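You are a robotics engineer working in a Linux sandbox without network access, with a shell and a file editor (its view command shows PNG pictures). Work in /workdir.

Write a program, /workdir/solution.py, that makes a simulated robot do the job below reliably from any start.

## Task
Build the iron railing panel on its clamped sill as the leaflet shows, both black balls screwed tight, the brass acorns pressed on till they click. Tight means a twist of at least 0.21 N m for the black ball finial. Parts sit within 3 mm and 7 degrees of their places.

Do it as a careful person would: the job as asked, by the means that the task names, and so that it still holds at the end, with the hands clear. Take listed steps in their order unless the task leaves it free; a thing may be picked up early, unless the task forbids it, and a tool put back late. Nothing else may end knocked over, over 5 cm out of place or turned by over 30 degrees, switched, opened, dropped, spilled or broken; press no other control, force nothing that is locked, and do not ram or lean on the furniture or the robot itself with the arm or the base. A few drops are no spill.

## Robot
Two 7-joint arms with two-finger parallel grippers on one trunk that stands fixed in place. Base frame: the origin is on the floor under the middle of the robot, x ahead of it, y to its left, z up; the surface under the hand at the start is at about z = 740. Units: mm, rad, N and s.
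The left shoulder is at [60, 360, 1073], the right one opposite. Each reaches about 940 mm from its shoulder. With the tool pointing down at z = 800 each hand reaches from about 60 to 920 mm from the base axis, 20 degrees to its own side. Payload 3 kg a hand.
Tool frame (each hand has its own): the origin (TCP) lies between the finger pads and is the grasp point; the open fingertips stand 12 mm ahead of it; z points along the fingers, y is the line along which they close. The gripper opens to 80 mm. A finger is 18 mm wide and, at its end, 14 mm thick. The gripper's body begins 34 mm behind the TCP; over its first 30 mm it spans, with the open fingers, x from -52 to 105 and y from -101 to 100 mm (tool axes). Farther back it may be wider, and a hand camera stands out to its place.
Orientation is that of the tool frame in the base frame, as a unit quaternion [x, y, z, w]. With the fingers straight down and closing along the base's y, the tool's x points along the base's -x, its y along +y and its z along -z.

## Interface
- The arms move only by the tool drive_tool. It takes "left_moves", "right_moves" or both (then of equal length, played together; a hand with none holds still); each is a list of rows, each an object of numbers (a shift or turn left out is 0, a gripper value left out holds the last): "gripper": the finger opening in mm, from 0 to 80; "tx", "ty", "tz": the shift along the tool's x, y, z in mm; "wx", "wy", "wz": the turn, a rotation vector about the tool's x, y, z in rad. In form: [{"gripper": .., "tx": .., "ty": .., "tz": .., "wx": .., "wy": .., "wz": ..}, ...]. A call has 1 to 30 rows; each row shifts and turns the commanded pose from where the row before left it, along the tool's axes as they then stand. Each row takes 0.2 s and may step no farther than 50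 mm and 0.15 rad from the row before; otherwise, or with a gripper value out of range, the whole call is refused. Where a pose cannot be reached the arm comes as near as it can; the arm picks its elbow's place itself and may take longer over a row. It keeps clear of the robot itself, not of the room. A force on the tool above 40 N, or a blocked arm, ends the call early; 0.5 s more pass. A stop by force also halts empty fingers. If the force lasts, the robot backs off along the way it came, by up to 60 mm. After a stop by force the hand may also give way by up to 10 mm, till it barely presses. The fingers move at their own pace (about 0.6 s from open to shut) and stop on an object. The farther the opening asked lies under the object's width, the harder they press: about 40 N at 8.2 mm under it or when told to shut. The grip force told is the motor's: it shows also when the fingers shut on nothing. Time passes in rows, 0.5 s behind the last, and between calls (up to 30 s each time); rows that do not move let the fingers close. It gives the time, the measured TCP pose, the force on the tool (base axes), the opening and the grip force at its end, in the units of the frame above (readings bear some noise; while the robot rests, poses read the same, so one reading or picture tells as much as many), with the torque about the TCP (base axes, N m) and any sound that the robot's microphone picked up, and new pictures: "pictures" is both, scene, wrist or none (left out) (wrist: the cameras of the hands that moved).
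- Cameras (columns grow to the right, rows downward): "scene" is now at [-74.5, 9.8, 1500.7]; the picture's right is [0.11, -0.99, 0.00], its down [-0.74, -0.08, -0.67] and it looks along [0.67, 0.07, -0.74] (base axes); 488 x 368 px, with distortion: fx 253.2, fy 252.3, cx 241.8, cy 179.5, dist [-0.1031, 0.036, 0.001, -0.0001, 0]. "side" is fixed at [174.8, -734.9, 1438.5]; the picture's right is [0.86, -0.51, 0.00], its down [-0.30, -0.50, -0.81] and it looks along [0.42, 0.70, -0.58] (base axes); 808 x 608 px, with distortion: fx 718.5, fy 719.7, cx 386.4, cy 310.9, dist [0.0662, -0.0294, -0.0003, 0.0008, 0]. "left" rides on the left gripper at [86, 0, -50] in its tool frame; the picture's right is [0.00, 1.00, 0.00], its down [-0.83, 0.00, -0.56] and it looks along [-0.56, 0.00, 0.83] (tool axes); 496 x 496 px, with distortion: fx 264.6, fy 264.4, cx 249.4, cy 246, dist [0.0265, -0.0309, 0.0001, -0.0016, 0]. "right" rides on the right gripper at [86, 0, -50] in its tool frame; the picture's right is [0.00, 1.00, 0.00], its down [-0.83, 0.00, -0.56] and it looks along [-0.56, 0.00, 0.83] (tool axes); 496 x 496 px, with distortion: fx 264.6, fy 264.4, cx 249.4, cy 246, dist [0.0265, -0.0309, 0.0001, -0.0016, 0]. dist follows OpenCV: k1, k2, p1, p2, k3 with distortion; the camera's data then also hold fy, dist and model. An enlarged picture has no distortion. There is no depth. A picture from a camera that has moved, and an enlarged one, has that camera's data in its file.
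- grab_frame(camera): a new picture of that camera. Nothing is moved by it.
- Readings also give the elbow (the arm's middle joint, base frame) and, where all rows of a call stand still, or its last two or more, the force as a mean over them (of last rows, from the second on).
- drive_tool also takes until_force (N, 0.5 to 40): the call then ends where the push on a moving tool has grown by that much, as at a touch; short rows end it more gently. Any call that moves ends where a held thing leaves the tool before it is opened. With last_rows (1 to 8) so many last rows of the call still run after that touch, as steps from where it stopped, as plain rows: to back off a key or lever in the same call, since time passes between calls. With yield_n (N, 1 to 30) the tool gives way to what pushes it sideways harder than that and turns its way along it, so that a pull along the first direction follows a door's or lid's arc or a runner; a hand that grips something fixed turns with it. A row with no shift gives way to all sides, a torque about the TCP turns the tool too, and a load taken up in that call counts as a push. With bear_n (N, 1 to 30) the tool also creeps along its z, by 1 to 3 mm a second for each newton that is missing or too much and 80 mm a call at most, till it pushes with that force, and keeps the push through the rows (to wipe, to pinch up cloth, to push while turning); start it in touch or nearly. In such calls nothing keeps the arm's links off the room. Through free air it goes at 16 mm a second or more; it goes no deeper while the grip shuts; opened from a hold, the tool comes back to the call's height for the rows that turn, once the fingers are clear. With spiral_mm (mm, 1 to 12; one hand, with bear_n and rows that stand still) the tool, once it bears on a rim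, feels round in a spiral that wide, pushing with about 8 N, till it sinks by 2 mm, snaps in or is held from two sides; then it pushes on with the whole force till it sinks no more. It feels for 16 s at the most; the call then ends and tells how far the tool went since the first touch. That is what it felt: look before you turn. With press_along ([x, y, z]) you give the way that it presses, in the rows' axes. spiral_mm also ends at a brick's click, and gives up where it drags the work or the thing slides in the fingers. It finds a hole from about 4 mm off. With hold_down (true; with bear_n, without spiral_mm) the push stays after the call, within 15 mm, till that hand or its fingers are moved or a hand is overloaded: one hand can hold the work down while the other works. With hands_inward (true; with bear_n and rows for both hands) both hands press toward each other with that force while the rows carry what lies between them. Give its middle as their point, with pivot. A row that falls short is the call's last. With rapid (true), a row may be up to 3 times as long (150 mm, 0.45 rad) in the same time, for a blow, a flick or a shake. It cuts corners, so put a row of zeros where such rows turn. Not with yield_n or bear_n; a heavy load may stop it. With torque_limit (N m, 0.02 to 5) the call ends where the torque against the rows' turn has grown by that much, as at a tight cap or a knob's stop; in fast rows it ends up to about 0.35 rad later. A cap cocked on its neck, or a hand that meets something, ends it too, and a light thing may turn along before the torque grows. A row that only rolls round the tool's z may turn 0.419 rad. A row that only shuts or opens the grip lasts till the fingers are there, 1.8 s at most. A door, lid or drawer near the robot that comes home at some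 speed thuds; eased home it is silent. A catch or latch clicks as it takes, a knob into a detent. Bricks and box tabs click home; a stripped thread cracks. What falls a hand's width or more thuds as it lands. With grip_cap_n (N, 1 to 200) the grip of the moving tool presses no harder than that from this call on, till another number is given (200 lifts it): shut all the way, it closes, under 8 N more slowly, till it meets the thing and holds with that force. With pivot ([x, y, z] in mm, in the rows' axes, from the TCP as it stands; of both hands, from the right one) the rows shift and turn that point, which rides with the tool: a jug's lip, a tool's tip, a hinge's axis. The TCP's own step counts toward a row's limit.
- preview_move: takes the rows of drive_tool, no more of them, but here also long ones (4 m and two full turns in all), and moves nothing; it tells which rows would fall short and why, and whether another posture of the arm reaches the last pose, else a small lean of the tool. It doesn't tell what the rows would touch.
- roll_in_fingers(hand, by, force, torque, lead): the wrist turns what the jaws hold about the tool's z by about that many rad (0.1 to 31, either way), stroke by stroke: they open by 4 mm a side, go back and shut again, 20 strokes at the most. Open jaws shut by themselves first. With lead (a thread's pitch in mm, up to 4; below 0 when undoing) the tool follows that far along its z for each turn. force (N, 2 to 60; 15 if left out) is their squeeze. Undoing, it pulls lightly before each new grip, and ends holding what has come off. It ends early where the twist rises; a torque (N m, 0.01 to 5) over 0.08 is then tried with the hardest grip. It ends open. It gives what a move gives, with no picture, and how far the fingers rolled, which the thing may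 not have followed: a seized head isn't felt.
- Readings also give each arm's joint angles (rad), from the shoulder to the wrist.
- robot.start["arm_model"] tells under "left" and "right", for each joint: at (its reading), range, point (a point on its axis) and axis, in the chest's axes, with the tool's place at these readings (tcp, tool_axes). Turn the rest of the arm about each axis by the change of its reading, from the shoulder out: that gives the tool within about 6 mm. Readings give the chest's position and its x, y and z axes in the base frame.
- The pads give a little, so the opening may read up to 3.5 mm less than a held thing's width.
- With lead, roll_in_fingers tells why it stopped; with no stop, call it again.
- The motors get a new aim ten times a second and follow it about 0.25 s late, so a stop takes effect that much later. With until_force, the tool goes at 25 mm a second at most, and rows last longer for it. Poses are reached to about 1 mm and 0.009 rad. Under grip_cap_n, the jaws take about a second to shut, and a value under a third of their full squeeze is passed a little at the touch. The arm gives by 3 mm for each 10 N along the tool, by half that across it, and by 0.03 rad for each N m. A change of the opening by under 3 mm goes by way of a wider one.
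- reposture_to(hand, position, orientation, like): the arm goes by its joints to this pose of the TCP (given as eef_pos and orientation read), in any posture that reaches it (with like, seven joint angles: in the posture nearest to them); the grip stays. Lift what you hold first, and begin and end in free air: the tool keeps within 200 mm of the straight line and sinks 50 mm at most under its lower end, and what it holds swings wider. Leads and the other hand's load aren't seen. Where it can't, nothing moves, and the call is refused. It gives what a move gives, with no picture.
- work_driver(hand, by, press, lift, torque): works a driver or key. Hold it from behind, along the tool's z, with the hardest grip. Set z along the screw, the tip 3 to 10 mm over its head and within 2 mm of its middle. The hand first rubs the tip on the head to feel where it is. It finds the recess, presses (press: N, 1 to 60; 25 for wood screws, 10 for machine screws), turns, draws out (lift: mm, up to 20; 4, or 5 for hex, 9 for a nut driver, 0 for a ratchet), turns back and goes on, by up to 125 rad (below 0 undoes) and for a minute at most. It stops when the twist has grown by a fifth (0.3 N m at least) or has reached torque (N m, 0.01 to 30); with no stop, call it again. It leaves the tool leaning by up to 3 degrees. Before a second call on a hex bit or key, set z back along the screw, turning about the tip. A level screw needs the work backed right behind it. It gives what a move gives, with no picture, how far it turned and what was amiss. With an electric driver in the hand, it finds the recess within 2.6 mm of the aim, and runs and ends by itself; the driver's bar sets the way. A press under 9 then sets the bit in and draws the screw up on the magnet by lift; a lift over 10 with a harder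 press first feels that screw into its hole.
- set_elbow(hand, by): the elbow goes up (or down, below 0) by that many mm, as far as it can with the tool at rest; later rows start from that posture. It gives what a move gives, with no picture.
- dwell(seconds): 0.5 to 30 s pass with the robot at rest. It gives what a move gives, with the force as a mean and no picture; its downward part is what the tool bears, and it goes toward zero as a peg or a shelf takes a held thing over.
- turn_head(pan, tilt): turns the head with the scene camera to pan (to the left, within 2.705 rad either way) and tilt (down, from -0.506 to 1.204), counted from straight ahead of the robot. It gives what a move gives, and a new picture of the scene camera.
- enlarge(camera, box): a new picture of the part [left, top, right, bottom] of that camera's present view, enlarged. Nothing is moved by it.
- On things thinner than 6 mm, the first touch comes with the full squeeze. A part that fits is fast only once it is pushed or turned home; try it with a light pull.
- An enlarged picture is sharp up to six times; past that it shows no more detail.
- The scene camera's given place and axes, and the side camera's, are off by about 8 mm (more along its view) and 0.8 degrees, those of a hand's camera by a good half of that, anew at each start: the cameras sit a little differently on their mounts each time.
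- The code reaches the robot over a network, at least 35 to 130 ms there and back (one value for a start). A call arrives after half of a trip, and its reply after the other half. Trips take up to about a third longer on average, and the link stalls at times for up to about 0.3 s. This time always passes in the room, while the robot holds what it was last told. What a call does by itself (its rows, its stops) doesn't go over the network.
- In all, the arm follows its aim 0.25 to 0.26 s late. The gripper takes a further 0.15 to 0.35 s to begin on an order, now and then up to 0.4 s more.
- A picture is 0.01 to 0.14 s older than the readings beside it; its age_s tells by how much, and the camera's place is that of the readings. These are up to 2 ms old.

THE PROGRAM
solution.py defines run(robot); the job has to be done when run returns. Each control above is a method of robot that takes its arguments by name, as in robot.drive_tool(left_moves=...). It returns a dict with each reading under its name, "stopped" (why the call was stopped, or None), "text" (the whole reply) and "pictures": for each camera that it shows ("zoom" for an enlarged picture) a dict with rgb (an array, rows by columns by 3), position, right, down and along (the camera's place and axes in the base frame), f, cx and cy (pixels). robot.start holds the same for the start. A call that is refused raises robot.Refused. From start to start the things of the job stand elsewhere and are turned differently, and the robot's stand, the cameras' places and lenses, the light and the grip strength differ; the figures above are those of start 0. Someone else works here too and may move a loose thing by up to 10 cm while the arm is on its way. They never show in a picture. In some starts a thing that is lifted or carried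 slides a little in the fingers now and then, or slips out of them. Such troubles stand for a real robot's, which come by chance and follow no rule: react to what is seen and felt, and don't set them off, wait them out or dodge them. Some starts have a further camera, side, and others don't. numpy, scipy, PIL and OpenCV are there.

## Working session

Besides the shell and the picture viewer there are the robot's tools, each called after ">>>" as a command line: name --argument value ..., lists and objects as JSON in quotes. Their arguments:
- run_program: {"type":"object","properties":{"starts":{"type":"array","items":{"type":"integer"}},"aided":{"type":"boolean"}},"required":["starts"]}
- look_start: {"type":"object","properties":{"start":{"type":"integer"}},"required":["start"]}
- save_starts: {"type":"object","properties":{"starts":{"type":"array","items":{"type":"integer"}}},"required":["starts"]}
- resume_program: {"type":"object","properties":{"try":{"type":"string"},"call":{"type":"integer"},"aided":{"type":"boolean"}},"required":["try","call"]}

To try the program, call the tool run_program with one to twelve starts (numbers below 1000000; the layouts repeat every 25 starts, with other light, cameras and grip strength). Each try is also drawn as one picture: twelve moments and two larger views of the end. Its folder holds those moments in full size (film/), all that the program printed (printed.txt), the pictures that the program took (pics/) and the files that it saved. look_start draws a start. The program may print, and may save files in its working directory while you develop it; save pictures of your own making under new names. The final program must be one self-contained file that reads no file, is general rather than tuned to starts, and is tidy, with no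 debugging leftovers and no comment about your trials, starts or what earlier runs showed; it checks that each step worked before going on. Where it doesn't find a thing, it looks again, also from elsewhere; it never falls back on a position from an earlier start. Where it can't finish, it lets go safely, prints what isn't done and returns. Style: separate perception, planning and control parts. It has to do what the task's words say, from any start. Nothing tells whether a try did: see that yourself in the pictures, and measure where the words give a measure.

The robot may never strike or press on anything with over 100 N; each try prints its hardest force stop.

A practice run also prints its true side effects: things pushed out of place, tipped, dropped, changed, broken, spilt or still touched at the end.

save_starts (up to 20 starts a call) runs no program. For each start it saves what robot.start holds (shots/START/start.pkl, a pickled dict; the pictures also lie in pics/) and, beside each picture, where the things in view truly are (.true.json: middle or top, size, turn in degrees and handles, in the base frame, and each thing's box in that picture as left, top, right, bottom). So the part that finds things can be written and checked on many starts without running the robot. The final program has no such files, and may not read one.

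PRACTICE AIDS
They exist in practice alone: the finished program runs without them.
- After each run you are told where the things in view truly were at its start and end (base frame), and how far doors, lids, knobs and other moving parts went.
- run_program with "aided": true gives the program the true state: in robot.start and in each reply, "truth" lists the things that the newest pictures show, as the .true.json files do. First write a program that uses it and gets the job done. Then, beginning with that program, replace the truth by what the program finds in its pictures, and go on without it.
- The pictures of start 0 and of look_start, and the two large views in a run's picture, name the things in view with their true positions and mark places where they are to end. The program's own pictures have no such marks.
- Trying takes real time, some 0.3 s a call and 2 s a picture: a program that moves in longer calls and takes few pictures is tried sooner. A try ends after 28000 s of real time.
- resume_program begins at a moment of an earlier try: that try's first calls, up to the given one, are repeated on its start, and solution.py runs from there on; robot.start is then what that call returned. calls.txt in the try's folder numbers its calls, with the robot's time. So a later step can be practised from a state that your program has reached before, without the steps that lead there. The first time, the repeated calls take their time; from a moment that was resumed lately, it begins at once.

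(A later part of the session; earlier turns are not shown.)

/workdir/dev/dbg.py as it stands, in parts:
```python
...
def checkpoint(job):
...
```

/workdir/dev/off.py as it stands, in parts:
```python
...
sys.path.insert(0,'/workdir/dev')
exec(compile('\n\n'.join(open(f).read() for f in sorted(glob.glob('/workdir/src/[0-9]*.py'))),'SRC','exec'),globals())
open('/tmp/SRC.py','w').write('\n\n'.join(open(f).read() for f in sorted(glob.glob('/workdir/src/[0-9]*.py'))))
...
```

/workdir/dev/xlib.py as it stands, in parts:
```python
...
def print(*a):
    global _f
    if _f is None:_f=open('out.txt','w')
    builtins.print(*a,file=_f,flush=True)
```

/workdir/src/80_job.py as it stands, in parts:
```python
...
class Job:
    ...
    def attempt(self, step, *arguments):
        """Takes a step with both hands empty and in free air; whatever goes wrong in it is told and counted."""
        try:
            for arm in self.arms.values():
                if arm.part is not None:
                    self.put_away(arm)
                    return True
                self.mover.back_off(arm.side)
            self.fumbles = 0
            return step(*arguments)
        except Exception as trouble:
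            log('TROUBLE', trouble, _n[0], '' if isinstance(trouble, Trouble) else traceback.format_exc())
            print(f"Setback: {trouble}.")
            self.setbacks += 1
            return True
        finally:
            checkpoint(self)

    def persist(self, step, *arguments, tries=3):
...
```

```bash
cd /workdir; cat src/33_calibration.py src/47_grasps.py
```

```text
# ======================================================================
# Perception: the sill and the cameras' mounts
# ======================================================================

HOLE_NOISE = 0.15


def picture_frame(picture):
    return pose(picture["position"], axes_from(picture["along"], picture["down"]))


def picture_view(picture, frame, white=(1, 1, 1), robot=None):
    lens = (picture["f"], picture.get("fy", picture["f"]), picture["cx"], picture["cy"])
    image = np.asarray(picture["rgb"], np.float32) / np.asarray(white, np.float32)
    return View(image, frame, lens, picture.get("dist", np.zeros(5)), robot=robot)


def table_colour(pixels):
    """The colour of the bare wood, which most of these pixels are to show, or None if they do not agree."""
    if len(pixels) < 150:
        return None
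    hue = np.log((pixels[:, ::2] + 1) / (pixels[:, 1:2] + 1))
    wood = pixels[(np.abs(hue - np.median(hue, axis=0)) < 0.12).all(axis=1)]
    if len(wood) < 0.35 * len(pixels):
        return None
    return np.median(wood[wood[:, 1] >= np.percentile(wood[:, 1], 30)], axis=0)


def hole_centres(sill):
    return apply(sill, [(0, HOLE_PITCH * k, SILL_HEIGHT) for k in range(-4, 5)])


def find_sill(view, centre, half, headings, pixel):
    """(score, pose) of the sill near `centre`, by its red plate, dark bar, holes and clamps."""
    flat = view.flattened(centre + EZ * SILL_HEIGHT, half, pixel)
    image = np.where(flat.valid[..., None], np.minimum(flat.image, 1.15), 1).astype(np.float32)
    holes = [slab(11, 11, SILL_HEIGHT, SILL_HEIGHT, (0, HOLE_PITCH * k)) for k in range(-4, 5)]
    layers = (([SILL_PLATE], (0.8, 0.42, 0.45)), (SILL.pieces[:1], (0.36, 0.4, 0.52)),
              (holes, (0.1, 0.1, 0.12)), (SILL.pieces[1:], (0.8, 0.92, 1.15)))
    best = (-1.0, None)
    for heading in headings:
        frame = pose(centre, rotation(EZ * heading))
        pixels = flat.project(apply(frame, SILL.points))
        corner = np.floor(pixels.min(axis=0) - 10 / pixel)
        width, height = (np.ceil(pixels.max(axis=0) + 10 / pixel) - corner).astype(int)
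        if width >= flat.width or height >= flat.height:
            continue
        canvas = np.ones((height * 3, width * 3, 3), np.float32)
        small = View(canvas[::3, ::3], flat.frame, flat.lens - np.r_[0, 0, corner])
        for pieces, colour in layers:
            small.paint(canvas, pieces, frame, colour, zoom=3)
        template = cv2.resize(canvas, (width, height), interpolation=cv2.INTER_AREA)
        _, score, _, spot = cv2.minMaxLoc(cv2.matchTemplate(sill_features(image), sill_features(template),
                                                            cv2.TM_CCOEFF_NORMED))
        if score > best[0]:
            best = (score, shifted(frame, np.r_[(spot - corner) * (pixel, -pixel), 0]))
    return best


def sill_features(image):
    r, g, b = np.moveaxis(image, -1, 0)
    return np.dstack([g, 2.5 * (r - g), b - g]).astype(np.float32)


def spot_holes(view, sill, reach):
    """(index, pixel) of the sill's holes that show clearly within `reach` mm of where they should."""
    pixel, rim = 0.4, 22
    steps = np.abs(np.arange(-rim, rim + 1)) * pixel
    template = np.clip((np.maximum(steps[:, None], steps[None]) - 5.5) / 0.8, -0.5, 0.5).astype(np.float32)
    heading = np.degrees(np.arctan2(sill[1, 0], sill[0, 0]))
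    template = cv2.warpAffine(template, cv2.getRotationMatrix2D((rim, rim), heading, 1), template.shape,
                              borderMode=cv2.BORDER_REPLICATE)
    found = []
    for index, centre in enumerate(hole_centres(sill)):
        if not view.shows(centre, 10 * view.scale(centre)):
            continue
        flat = view.flattened(centre, reach + rim * pixel, pixel)
        score = cv2.matchTemplate(np.log(flat.image[..., 1] + flat.image[..., 2] + 0.1), template,
                                  cv2.TM_CCOEFF_NORMED)
        row, column = np.unravel_index(score.argmax(), score.shape)
        if score[row, column] < 0.72 or min(row, column) < 1 or max(row, column) > len(score) - 2:
            continue
        shift = [at + 0.5 * (a - c) / (a - 2 * b + c) - (len(score) - 1) / 2
                 for at, (a, b, c) in ((column, score[row, column - 1:column + 2]), (row, score[row - 1:row + 2, column]))]
        found.append((index, view.project(centre + np.r_[shift[0], -shift[1], 0] * pixel)))
    return found


def calibrate(hands, sill):
    """From each hand's views of the sill: (a correction of each camera, the sill's pose, the error in mm), or None."""
    shots = [(hand, view, view.frame) for hand, views in enumerate(hands) for view in views]

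    def aim_views(values):
        mounts = [nudged(np.eye(4), step) for step in values[4:].reshape(-1, 6)]
        for hand, view, given in shots:
            view.frame = given @ mounts[hand]
        return mounts, pose(sill[:3, 3] + values[:3], rotation(EZ * values[3]) @ sill[:3, :3])

    spread = np.array([20, 20, 5, 0.05] + [5, 5, 5, 0.008, 0.008, 0.008] * len(hands))
    values = np.zeros(len(spread))
    for reach in (16, 4):
        frame = aim_views(values)[1]
        spotted = [(view, spot_holes(view, frame, reach)) for _, view, _ in shots]
        if sum(len(holes) >= 3 for _, holes in spotted) < 3 * len(hands):
            return None

        def misses(trial):
            centres = hole_centres(aim_views(trial)[1])
            return np.concatenate([(view.project(centres[index]) - pixel) / view.scale(centres[index]) / HOLE_NOISE
                                   for view, holes in spotted for index, pixel in holes] + [trial / spread])

        values = least_squares(misses, values, x_scale=spread, loss="soft_l1").x
        result = least_squares(misses, values, x_scale=spread, loss="cauchy", f_scale=2.0)
        values = result.x
    return (*aim_views(values), HOLE_NOISE * float(np.percentile(np.abs(result.fun[:-len(spread)]), 75)))
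# ======================================================================
# Planning: grasps and places to put a part
# ======================================================================

PAD_SPOTS = ((0, 3, 0.0), (0, 6.5, 0.1), (0, 8.5, 0.2), (0, 10, 0.4), (4, 8, 0.25), (-4, 8, 0.25), (6, 9, 0.4), (-6, 9, 0.4))
PLAN_MARGIN, LANDING_MARGIN = 1.0, -0.4
PLAYS = (3.5, 7.0)
HOOK_PLAY, RUN_IN = 2.4, 16.0
PIN_WIDTH, POST_WIDTH, FINIAL_WIDTH = 8, 16, 28
FINGERTIP = (6.0, 12.0)
DRAG_LENGTHS, DRAG_HEIGHT = (25, 50, 80, 120, 170, 230), 216
DRAG_LEANS = (0, 0.15, -0.15, 0.3, -0.3, 0.45, -0.45, 0.6, -0.6, 0.8, -0.8)
TOUCH_OFFSETS = {"rail": (0, -50, 50, -105, 105, -160, 160), "bar": (0, -55, 55), "post": (0, -55, 55)}
EASY_STRETCH, ALLEY = 660.0, 280.0
SKEW_COST = 7.0


@dataclass(eq=False)
class Grasp:
    """The tool's pose in a part's frame. A `square` grasp has the pads flat on the part, a `hooked` one has
    a finger in the part's hollow, and the grasps of a `family` differ only in where on the pads they hold it."""
    hold: np.ndarray
    width: float
    cost: float = 0.0
    square: bool = True
    family: object = None
    hooked: bool = False

    def run_up(self, tool):
        """The pose from which the fingers go in along their own length."""
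        return tool @ pose((0, 0, -RUN_IN * self.hooked))


@dataclass(eq=False)
class Berth:
    """A pose to put a part in: on the table, in a socket of the block, or in its seat in the panel."""
    kind: str
    frame: np.ndarray
    cost: float = 0.0
    seat: object = None


def turned_from(berths, frame):
    """Those of the berths in which a part would point another way than in this pose."""
    return [berth for berth in berths if angle_between(berth.frame[:3, 2], frame[:3, 2]) > 0.8]


def grasps_round(site, closing, width, cost, square=True):
    """Grasps that close along this line on the site, coming from all round it."""
    closing = unit(closing)
    first = unit(np.cross(closing, np.cross(closing, EZ if abs(closing[2]) < 0.9 else EX)))
    grasps = []
    for sign, angle in itertools.product((1, -1), np.radians(np.arange(-180, 180, 15))):
        axes = axes_from(rotation(closing * angle) @ first, sign * closing)
        family = object()
        for x, z, extra in PAD_SPOTS:
            grasps.append(Grasp(pose(np.array(site) - axes @ (x, 0, z), axes), width, cost + extra, square, family))
    return grasps


def hooked_grasps():
    """Grasps of a scroll by its two curls, with one finger inside the heart."""
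    grasps = []
    for face, sign in itertools.product((EX, -EX), (1, -1)):
        axes, family = axes_from(face, sign * EZ), object()
        grasps += [Grasp(pose((0, 0, 59.4) - depth * face, axes), 19.5, 1.5 + extra, False, family, True)
                   for depth, extra in ((6.5, 0.0), (8.5, 0.1), (10.5, 0.3), (12.5, 0.8))]
    return grasps


def swept_hand(width, play):
    """The room that the hand needs to shut on, or let go of, a part of this width."""
    return Boxes.joined([finger_boxes(width + 2 * play), finger_boxes(width), PALM.grown(3)])


def lean_of(tool):
    return float(np.arccos(np.clip(-tool[2, 2], -1, 1)))


def level_line(angle):
    return np.array([np.cos(angle), np.sin(angle), 0.0])


def list_grasps(shape):
    if shape is SCROLL:
        sites = [((0, 0, 54.5), EY, 52, 0.0), ((0, 0, 59), EX, 14, 0.2), ((0, 0, 4.5), EY, 16, 0.0), ((0, 0, 4.5), EX, 16, 0.2)]
        sites += [((0, 0, 4.5), level_line(a), 16 * (abs(np.cos(a)) + abs(np.sin(a))), 1.5, False)
                  for a in np.radians((-60, -30, 30, 60))]
    elif shape in UPRIGHTS:
        top, middle = (14, 16) if shape is BAR else (16, 16)
        sites = [((0, 0, z), line, width, cost) for line in (EX, EY) for z, width, cost in ((124, top, 0), (80, middle, 1))]
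    elif shape is RAIL:
        sites = [((0, y, 0), EX, 25, abs(y) / 15) for y in (0, -15, 15, -30, 30)]
        sites += [((0, 0, 0), (np.cos(a), 0, np.sin(a)), 25 * np.cos(a) + 8 * abs(np.sin(a)), 2.0 if abs(a) < 0.3 else SKEW_COST, False)
                  for a in np.radians((-80, -60, -45, -30, -15, -8, 8, 15, 30, 45, 60, 80))]
    elif shape is BALL:
        sites = [((0, 0, 24), level_line(a), FINIAL_WIDTH, 0.0) for a in np.radians((0, 45, 90, 135))]
    else:
        sites = [((0, 0, 20), level_line(a), FINIAL_WIDTH, 0.0) for a in np.radians(np.arange(0, 180, 22.5))]
    if shape in FINIALS:
        sites += [(shape.middle, EZ, 2 * shape.middle[2], 2.5, False)]
        sites += [((0, 0, 23), (0, side, 1), 32, 3.0, False) for side in (-1, 1)]
    return [grasp for site in sites for grasp in grasps_round(*site)] + (hooked_grasps() if shape is SCROLL else [])


def suits(shape, grasp, berth):
    """Whether a part held so can be worked into the berth."""
    if berth.kind == "table":
        return True
    if shape is BALL:
        return grasp.hold[2, 2] < -0.998 and np.linalg.norm(grasp.hold[:2, 3]) < 1.5
    return grasp.square


@dataclass
class Transfer:
    """How one hand can take a part and put it in a berth; `play` is the fingers' gap to the part."""
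    cost: float
    side: str
    grasp: Grasp
    play: float
    taking: Plan
    berth: Berth


class Transfers:
    """Plans how to get a part from where it lies to a berth."""

    def __init__(self, planner, bench):
        self.planner, self.bench = planner, bench
        self.grasps = {shape.name: list_grasps(shape) for shape in (SCROLL, BAR, POST, RAIL, BALL, ACORN)}

    def plays(self, grasps, frames, obstacles, margin):
        """For each grasp at its part's pose the widest play with which the hand is clear, or 0."""
        tools = np.array([frame @ grasp.hold for grasp, frame in zip(grasps, frames)]).reshape(-1, 4, 4)
        widths = np.array([grasp.width for grasp in grasps])
        plays = np.zeros(len(grasps))
        for width in np.unique(widths):
            mine = np.nonzero(widths == width)[0]
            for play in (HOOK_PLAY,) if grasps[mine[0]].hooked else PLAYS:
                if len(mine):
                    hand = swept_hand(width, play)
                    room = hand.placed(tools[mine]).gaps(obstacles, 3.0).reshape(-1, len(hand)).min(axis=1)
                    mine = mine[room >= margin]
                    plays[mine] = play
        return plays

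    def shaft(self, side, shape, frame, grasp, play, obstacles):
        """A plan for going straight down from free air to this grasp on a part posed so, or None."""
        tool = frame @ grasp.hold
        tools = np.array([shifted(tool, EZ * height) for height in range(0, 229, 12)])
        hand, load = swept_hand(grasp.width, play), shape.boxes.placed(inverse(grasp.hold))
        room = self.planner.hand_room(side, tools, obstacles, hand)
        if grasp.hooked:
            room = np.minimum(room, self.planner.hand_room(side, grasp.run_up(tools), obstacles, hand))
        wide = Boxes.joined([hand, finger_boxes(80)])
        free = np.minimum(self.planner.hand_room(side, tools, shape.boxes.placed(frame), wide),
                          self.planner.hand_room(side, tools, obstacles, Boxes.joined([wide, load]))) > TRAVEL_ROOM + 1
        free[:4] = False
        top = int(free.argmax())
        if not free[top] or room[:top].min() < LANDING_MARGIN:
            return None
        postures = self.planner.postures(side, [tools[top], tool], obstacles)
        return Plan(postures[0][0], postures[0][1], [tools[top], tool], play) if postures else None

    def takes(self, part, frame, obstacles, every=1):
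        """(cost, grasp, play) of the grasps with which the hand is clear at the part, of `every` so many."""
        shape = part.shape
        grasps = [grasp for grasp in self.grasps[shape.name][::every] if (frame[2] @ grasp.hold)[2] < -np.cos(0.95)]
        tools = np.array([frame @ grasp.hold for grasp in grasps])
        usable = self.planner.within_reach(tools) & (self.planner.hand_room(None, tools, shape.boxes.placed(frame), PALM) > 3)
        grasps = list(itertools.compress(grasps, usable))
        return [(grasp.cost + 0.5 * lean_of(frame @ grasp.hold) ** 2 + 0.1 * (PLAYS[-1] - play)
                 + sum(np.abs(grasp.hold - hold)[:3, :3].max() < 0.3 for hold in part.failed), grasp, play)
                for grasp, play in zip(grasps, self.plays(grasps, [frame] * len(grasps), obstacles, PLAN_MARGIN)) if play]

    def landings(self, shape, takes, berths, obstacles, margin=PLAN_MARGIN):
        """(cost, take, berth, play), the best first, of the berths that these takes can put the part in."""
        pairs = [(take[0] + berth.cost + 0.6 * lean ** 2, take, berth) for take in takes for berth in berths
                 if (lean := lean_of(berth.frame @ take[1].hold)) < 1.65 - 0.05 * margin and suits(shape, take[1], berth)]
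        pairs = sorted(pairs, key=lambda pair: pair[0])[:1200]
        plays = self.plays([take[1] for _, take, _ in pairs], [berth.frame for _, _, berth in pairs], obstacles, margin)
        return [(*pair, play) for pair, play in zip(pairs, plays) if play]

    def find(self, part, berths, frame=None, ahead=(), skip=()):
        """The best transfer of the part, from its own or another pose, or None.

        The things `ahead` will stand in the way by then, and those to `skip` will not."""
        frame = part.frame if frame is None else frame
        obstacles = Boxes.joined([self.bench.obstacles([part, *skip])] + [thing.boxes() for thing in ahead])
        known, found = {}, []

        def shaft(side, place, grasp, play):
            key = (side, id(place), grasp.family)
            if key not in known:
                known[key] = (grasp, self.shaft(side, part.shape, place, grasp, play, obstacles))
            return known[key][1] if known[key][0] is grasp else None

        for cost, (_, grasp, play), berth, letting in self.landings(
                part.shape, self.takes(part, frame, obstacles), berths, obstacles):
            if len(known) > 120 or len(found) > 5 or (found and cost + 0.5 > min(each.cost for each in found)):
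                break
            for side in SIDES:
                reached = self.planner.limbs[side].chain.within_reach(np.array([frame, berth.frame]) @ grasp.hold).all()
                taking = reached and shaft(side, frame, grasp, play)
                landing = taking and shaft(side, berth.frame, grasp, letting)
                if landing:
                    twist = 0.1 * np.abs(taking.joints - landing.joints).max() ** 2
                    found.append(Transfer(cost + 0.5 * (taking.cost + landing.cost) + twist, side, grasp, play, taking, berth))
        return min(found, key=lambda each: each.cost, default=None)

    def landing(self, side, part, grasp, berths):
        """(plan, berth) for putting down a part that is held so, or None."""
        obstacles = self.bench.obstacles([part])
        plans = []
        for cost, _, berth, play in self.landings(part.shape, [(0.0, grasp)], berths, obstacles, LANDING_MARGIN)[:30]:
            plan = self.shaft(side, part.shape, berth.frame, grasp, play, obstacles)
            if plan is not None:
                plans.append((cost + plan.cost, plan, berth))
            if len(plans) > 3:
                break
        return min(plans, key=lambda each: each[0])[1:] if plans else None

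    def side_grip(self, post):
        """(side, plan) for sliding the fingers round a post of the panel from the side, or None."""
        obstacles, hand = self.bench.obstacles([post]), swept_hand(POST_WIDTH, PLAYS[-1])
        options = []
        for height, line in itertools.product((85, 100, 112), (EX, EY)):
            for grasp in grasps_round((0, 0, height), line, POST_WIDTH, 0.0)[::len(PAD_SPOTS)]:
                tools = np.array([post.frame @ grasp.hold @ pose((0, 0, -back)) for back in range(0, 81, 10)])
                if (0.8 < lean_of(tools[0]) < 1.6 and self.planner.hand_room(None, tools, obstacles, hand).min() > 2
                        and self.planner.hand_room(None, tools[:1], post.boxes(), PALM)[0] > 3):
                    options.append((lean_of(tools[0]), [tools[-1], tools[0]], None))
        return self.either_hand(options)

    def top_grip(self, finial, turn):
        """(side, plan) for coming down round a finial on the panel and turning it by this angle, or None."""
        tools = [finial.frame @ pose((0, 0, 26), tool_down(k * np.pi / 4)) for k in range(8)]
        return self.either_hand([(0.0, [shifted(tool, EZ * 56), tool, tool @ turned(EZ * turn)], None) for tool in tools], 8)

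    def difficulty(self, part, frame, obstacles):
        """How hard it would be to take the part from this pose, once it has sunk onto the table where it can."""
        upright = frame[:3, np.abs(frame[2, :3]).argmax()]
        flat = turned_about(frame, apply(frame, part.shape.middle), np.cross(upright * np.sign(upright[2]), EZ))
        flat = shifted(flat, EZ * (self.bench.level - apply(flat, part.shape.points)[:, 2].min()))
        if part.shape not in FINIALS and part.shape.boxes.placed(flat).gaps(self.bench.thing_boxes([part])).min() > 0:
            frame = flat
        costs = sorted(cost for cost, _, _ in self.takes(part, frame, obstacles, 3))
        return float(np.mean((costs + [SKEW_COST] * 12)[:12]))

    def drags(self, part):
        """Level shifts, the best first, that draw a part freely to where it is easier to take."""
        bench, others, obstacles = self.bench, self.bench.thing_boxes([part]), self.bench.obstacles([part])
        avoided = Boxes.joined([others, Boxes.spanning([(-30, 30, -170, 170, 0, 200)]).placed(bench.frame)])
        along = part.frame[:3, 1 if part.shape is RAIL else 2]
        heading = np.arctan2(along[1], along[0]) if abs(along[2]) < 0.9 else heading_of(bench.frame)
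        least, found = min(part.boxes().gaps(others).min(), 2.0) - 1.0, []
        for way in (level_line(heading + k * np.pi / 12) for k in range(24)):
            for length in range(5, DRAG_LENGTHS[-1] + 1, 5):
                frame = shifted(part.frame, length * way)
                boxes, middle = part.shape.boxes.placed(frame), part.middle + length * way
                if boxes.gaps(others).min() < least or bench.inside(middle) < min(50, bench.inside(part.middle)):
                    break
                if length in DRAG_LENGTHS:
                    ahead, aside, _ = bench.local(middle)
                    remoteness = max(0.0, self.planner.stretch(middle) - EASY_STRETCH) + (ahead > 0) * max(0.0, ALLEY - abs(aside))
                    returns = sum(max(0.0, 1 - np.linalg.norm(middle - spot) / 50) for spot in part.trail)
                    found.append((self.difficulty(part, frame, obstacles) + length / 150 + remoteness / 60 + 3 * returns
                                  - boxes.gaps(avoided).min() / 80, length * way))
        return [shift for _, shift in sorted(found, key=lambda each: each[0])]

    def touches(self, part, obstacles):
        """(cost, tool pose) of the ways to set the shut fingertips on top of a part."""
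        along = part.frame[:3, 1 if part.shape is RAIL else 2]
        centre = apply(part.frame, (0, 0, 54)) if part.shape is SCROLL else part.middle
        touches = []
        for offset in TOUCH_OFFSETS.get(part.shape.name, (0,)):
            spot = centre + offset * along + EZ * 200
            tip = spot - EZ * ray_hits(spot, -EZ[None], part.boxes())[0]
            for heading, lean in itertools.product(np.arange(24) * np.pi / 12, DRAG_LEANS):
                axes = tool_down(heading_of(self.bench.frame) + heading) @ rotation(EY * lean)
                touch = pose(tip, axes) @ pose((-FINGERTIP[0] * np.sign(lean), 0, -FINGERTIP[1]))
                touches.append((abs(lean) + 1.5 * abs(offset) / part.shape.reach, touch))
        tools = np.array([touch for _, touch in touches])
        return list(itertools.compress(touches, self.planner.within_reach(tools) & self.slides_free(tools, [np.zeros(3)], obstacles)))

    def slides_free(self, touches, shifts, obstacles):
        """Which of these poses of the shut hand stay clear under all the shifts."""
        free = np.ones(len(touches), bool)
        for shift in shifts:
            tools = touches[free] + pose(shift) - np.eye(4)
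            free[free] = ((self.planner.hand_room(None, tools, obstacles, finger_boxes(0)) > 1.5)
                          & (self.planner.hand_room(None, tools, obstacles, PALM) > 4))
        return free

    def drag(self, part):
        """(side, plan) for setting the shut fingertips on top of a part and drawing it along, or None."""
        obstacles = self.bench.obstacles([part])
        touches = self.touches(part, obstacles)
        for shift in self.drags(part)[:60] if touches else ():
            heights = np.arange(0, DRAG_HEIGHT + 1, 12)[:, None] * EZ
            way = [*np.linspace(0 * shift, shift, 2 + int(np.linalg.norm(shift) / 12)), *heights, *(shift + heights)]
            free = self.slides_free(np.array([touch for _, touch in touches]), way, obstacles)
            drag = self.either_hand([(cost, [shifted(touch, EZ * DRAG_HEIGHT), touch, shifted(touch, shift)], None)
                                     for cost, touch in itertools.compress(touches, free)])
            if drag is not None:
                return drag
        return None

    def either_hand(self, options, keep=3):
        plans = [(side, self.planner.choose(side, options, self.bench.obstacles(), keep)) for side in SIDES]
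        return min((each for each in plans if each[1] is not None), key=lambda each: each[1].cost, default=None)

    def table_berths(self, part, count=4):
        """Places to lay the part at a few free spots of the table: near it, but away from all else."""
        shape, bench = part.shape, self.bench
        turns = (0.0, np.pi / 2) if shape is RAIL else (0.0,)
        places = np.array([bench.frame @ pose((x, y, 0), rotation(EZ * turn)) for turn in turns
                           for x in np.arange(-165, 241, 25.0) for y in np.arange(-500, 501, 25.0)])
        foot = Boxes.spanning([(0, 0, -155, 155, 0, 30, 14) if shape is RAIL else (0, 0, 0, 0, 0, 30, shape.reach)])
        feet = foot.placed(places)
        panel = Boxes.spanning([(-100, 100, -200, 200, 0, 200)]).placed(bench.frame)
        room = feet.gaps(Boxes.joined([bench.thing_boxes([part]), panel]))
        for battens in bench.of(BATTENS, "fixed") if shape is RAIL else ():
            across = (np.abs(apply(inverse(battens.frame), feet.centre)[:, :2]) < (14, 35)).all(axis=1)
            across &= np.abs(places[:, :3, 1] @ battens.frame[:3, 1]) > 0.9
            room[across] = feet.gaps(bench.thing_boxes([part, battens]))[across]
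            places[across, 2, 3] += BATTEN_HEIGHT
        edge = bench.inside(feet.corners()).min(axis=1)
        cost = (np.maximum(0, 60 - room) / 25 + np.maximum(0, 70 - edge) / 30
                + np.maximum(0, self.planner.stretch(feet.centre) - EASY_STRETCH) / 60
                + np.linalg.norm(feet.centre - part.middle, axis=1) / 300)
        cost[(room < 12) | (edge < 20)] = np.inf
        berths = []
        while len(berths) < count and np.isfinite(cost.min()):
            best = int(cost.argmin())
            headings = (0.0, np.pi) if shape is RAIL else np.arange(12) * np.pi / 6
            berths.append([Berth("table", places[best] @ turned(EZ * heading), cost[best]) for heading in headings])
            cost[np.linalg.norm(feet.centre - feet.centre[best], axis=1) < 90] = np.inf
        return berths
```

```bash
cd /workdir; cat > dev/final.py <<'EOF'
# builds the tidy single file from src/ (without the development logging); usage: final.py OUT
import ast,glob,re,sys,builtins
parts=[]
for f in sorted(glob.glob('/workdir/src/[0-9]*.py')):
    s=open(f).read()
    s=s.replace('        finally:\n            checkpoint(self)\n','')
    parts.append('\n'.join(l for l in s.rstrip('\n').split('\n') if not re.match(r'\s*log\(',l)))
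s='\n\n\n'.join(parts)+'\n'
tree=ast.parse(s)
open(sys.argv[1],'w').write(s)
loads={n.id for n in ast.walk(tree) if isinstance(n,ast.Name) and isinstance(n.ctx,ast.Load)}
attrs={n.attr for n in ast.walk(tree) if isinstance(n,ast.Attribute) and isinstance(n.ctx,ast.Load)}
stores={n.id for n in ast.walk(tree) if isinstance(n,ast.Name) and isinstance(n.ctx,ast.Store)}
defs={n.name for n in ast.walk(tree) if isinstance(n,(ast.FunctionDef,ast.ClassDef))}
args={n.arg for n in ast.walk(tree) if isinstance(n,ast.arg)}
imps={(a.asname or a.name) for n in ast.walk(tree) if isinstance(n,(ast.Import,ast.ImportFrom)) for a in n.names}
excs={n.name for n in ast.walk(tree) if isinstance(n,ast.ExceptHandler)}
print('undefined',loads-stores-defs-args-imps-excs-set(dir(builtins)))
print('unused defs',{d for d in (defs|imps|stores)-loads-attrs if not d.startswith('_')})
print('unused attrs',{n.attr for n in ast.walk(tree) if isinstance(n,ast.Attribute) and isinstance(n.ctx,ast.Store)}-attrs)
for fn in ast.walk(tree):
    if isinstance(fn,ast.FunctionDef):
        L={n.id for n in ast.walk(fn) if isinstance(n,ast.Name) and isinstance(n.ctx,ast.Load)}
        S={n.id for n in ast.walk(fn) if isinstance(n,ast.Name) and isinstance(n.ctx,ast.Store)}|{a.arg for a in fn.args.args}
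        u=S-L-{'_','self','cls'}
        if u: print('unused in',fn.name,u)
for k,l in enumerate(s.split('\n'),1):
    if len(l)>120: print(k,len(l),l)
print(s.count('\n'),'lines')
EOF
python3 dev/final.py /tmp/final.py
```

```text
undefined set()
unused defs {'hub', 'follows'}
unused attrs set()
unused in _link_volumes {'hub'}
unused in set_down {'short'}
unused in clicks {'short'}
262 124     leans = [(0, 0), (0.42, 0), (-0.42, 0), (0, 0.45), (0, -0.45), (-0.15, 0.9), (-0.15, -0.9), (-0.25, 1.4), (-0.25, -1.4)]
286 124     shape = Shape("post", "iron", pieces, boxes, (0, 0, 66), np.pi / 2, rough=[stud, loft((square, 0), (square, SHOULDER))])
379 121     """A thing on the bench, the views that show it there, the holds that failed on it and the spots it was dragged from.
830 123                  for at, (a, b, c) in ((column, score[row, column - 1:column + 2]), (row, score[row - 1:row + 2, column]))]
898 121         return np.minimum(np.minimum(x - BENCH_TOP[0], BENCH_TOP[1] - x), np.minimum(y - BENCH_TOP[2], BENCH_TOP[3] - y))
970 122         near = [view for view in views if view.shows(spot, -0.5 * half * view.scale(spot)) and view.eye[2] > spot[2] + 60]
989 124         """A fit of the thing's pose; unless it is let `free`, one that stands stays upright and the rail keeps its roll."""
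1046 122         return RAIL.boxes.placed(frame).gaps(self.thing_boxes([rail] + self.of(BATTENS, "fixed") * int(raised))).min() < 4
1063 123         flats = [self.sight(view.flattened(centre, (380, 630), pixel), colour, centre, 3000, skip, True) for view in views]
1327 130         return np.min([np.linalg.norm((points - limb.chain.points[1])[..., :2], axis=-1) for limb in self.limbs.values()], axis=0)
1420 122             rise = [chain.solve(shifted(tool, EZ * (top - tool[2, 3])), q)[0][0] for tool, q in zip(tools, (start, goal))]
1480 125 PAD_SPOTS = ((0, 3, 0.0), (0, 6.5, 0.1), (0, 8.5, 0.2), (0, 10, 0.4), (4, 8, 0.25), (-4, 8, 0.25), (6, 9, 0.4), (-6, 9, 0.4))
1561 128         sites = [((0, 0, 54.5), EY, 52, 0.0), ((0, 0, 59), EX, 14, 0.2), ((0, 0, 4.5), EY, 16, 0.0), ((0, 0, 4.5), EX, 16, 0.2)]
1566 124         sites = [((0, 0, z), line, width, cost) for line in (EX, EY) for z, width, cost in ((124, top, 0), (80, middle, 1))]
1569 136         sites += [((0, 0, 0), (np.cos(a), 0, np.sin(a)), 25 * np.cos(a) + 8 * abs(np.sin(a)), 2.0 if abs(a) < 0.3 else SKEW_COST, False)
1646 126         usable = self.planner.within_reach(tools) & (self.planner.hand_room(None, tools, shape.boxes.placed(frame), PALM) > 3)
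1650 122                 for grasp, play in zip(grasps, self.plays(grasps, [frame] * len(grasps), obstacles, PLAN_MARGIN)) if play]
1655 122                  if (lean := lean_of(berth.frame @ take[1].hold)) < 1.65 - 0.05 * margin and suits(shape, take[1], berth)]
1684 127                     found.append(Transfer(cost + 0.5 * (taking.cost + landing.cost) + twist, side, grasp, play, taking, berth))
1714 125         return self.either_hand([(0.0, [shifted(tool, EZ * 56), tool, tool @ turned(EZ * turn)], None) for tool in tools], 8)
1741 131                     remoteness = max(0.0, self.planner.stretch(middle) - EASY_STRETCH) + (ahead > 0) * max(0.0, ALLEY - abs(aside))
1760 134         return list(itertools.compress(touches, self.planner.within_reach(tools) & self.slides_free(tools, [np.zeros(3)], obstacles)))
2038 126         free = self.planner.hand_room(side, tools, obstacles, Boxes.joined([arm.limb.hand(), finger_boxes(80)])) > TRAVEL_ROOM
2214 122         for heading, lean in itertools.product(np.arange(-6, 6) * np.pi / 6, (0.9, 1.1, 0.6) if beside else (0.35, 0.65)):
2292 126         return [part for part, fit in zip(parts, fits) if not (fit.good(0.5) and in_place(part.shape, fit.frame, part.frame))]
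2303 122         """Looks for the missing parts, first round a point and then over the whole table, each time from other places."""
2349 134 SILL_STATIONS = ((0, 0.1, 340), (-0.6, 0.75, 160), (0, 0.7, 210), (0.8, 0.3, 150), (1.3, 0.55, 250), (1.9, 0.7, 170), (2.3, 0.3, 220))
2397 122             views += self.lookout.look(centre, 175 if distance < 300 else 250, options, self.mover.surroundings(), [side])
2429 128                 fit = max(fit, bench.find_fixture(thing.shape, views, thing.frame[:3, 3], 90, 0.6), key=lambda each: each.match)
2460 129             spots = sorted((spot for spot in OVERVIEW_SPOTS if (spot[1] > 0) == (side == "left")), key=lambda spot: abs(spot[1]))
2512 127         if short >= 2.5 or not -4.0 < arm.gap - grasp.width < (2.5 if grasp.square else 5.0) and (grasp.square or arm.gap < 6):
2829 130         gone = [thing for thing in self.bench.things if thing.state == "loose" and any(seat.shape is thing.shape for seat in due)]
2834 123         """Places to lay the part at these spots; one that is to be stood up had best lie with its top toward the robot."""
2836 122         flips = [np.eye(4)] + ([turned(EZ * np.pi)] if shape is SCROLL else [turned(EY * np.pi)] if shape is RAIL else [])
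2849 125         return [Berth(kind, place @ turned(EZ * 2 * np.pi * k / turns), 1.0) for stand, place in places for k in range(turns)
2872 125             transfer = transfer or self.transfers.find(part, turned_from(self.resting_berths(part, spots, rest), part.frame))
2926 122             if in_place(part.shape, frame, berth.frame) and (part.shape in FINIALS or apart(frame, berth.frame)[1] < 0.1):
3076 126             print("Not done: " + ", ".join(f"{names.count(name)} x {name}" for name in dict.fromkeys(names)) + " not fitted.")
3082 lines
```

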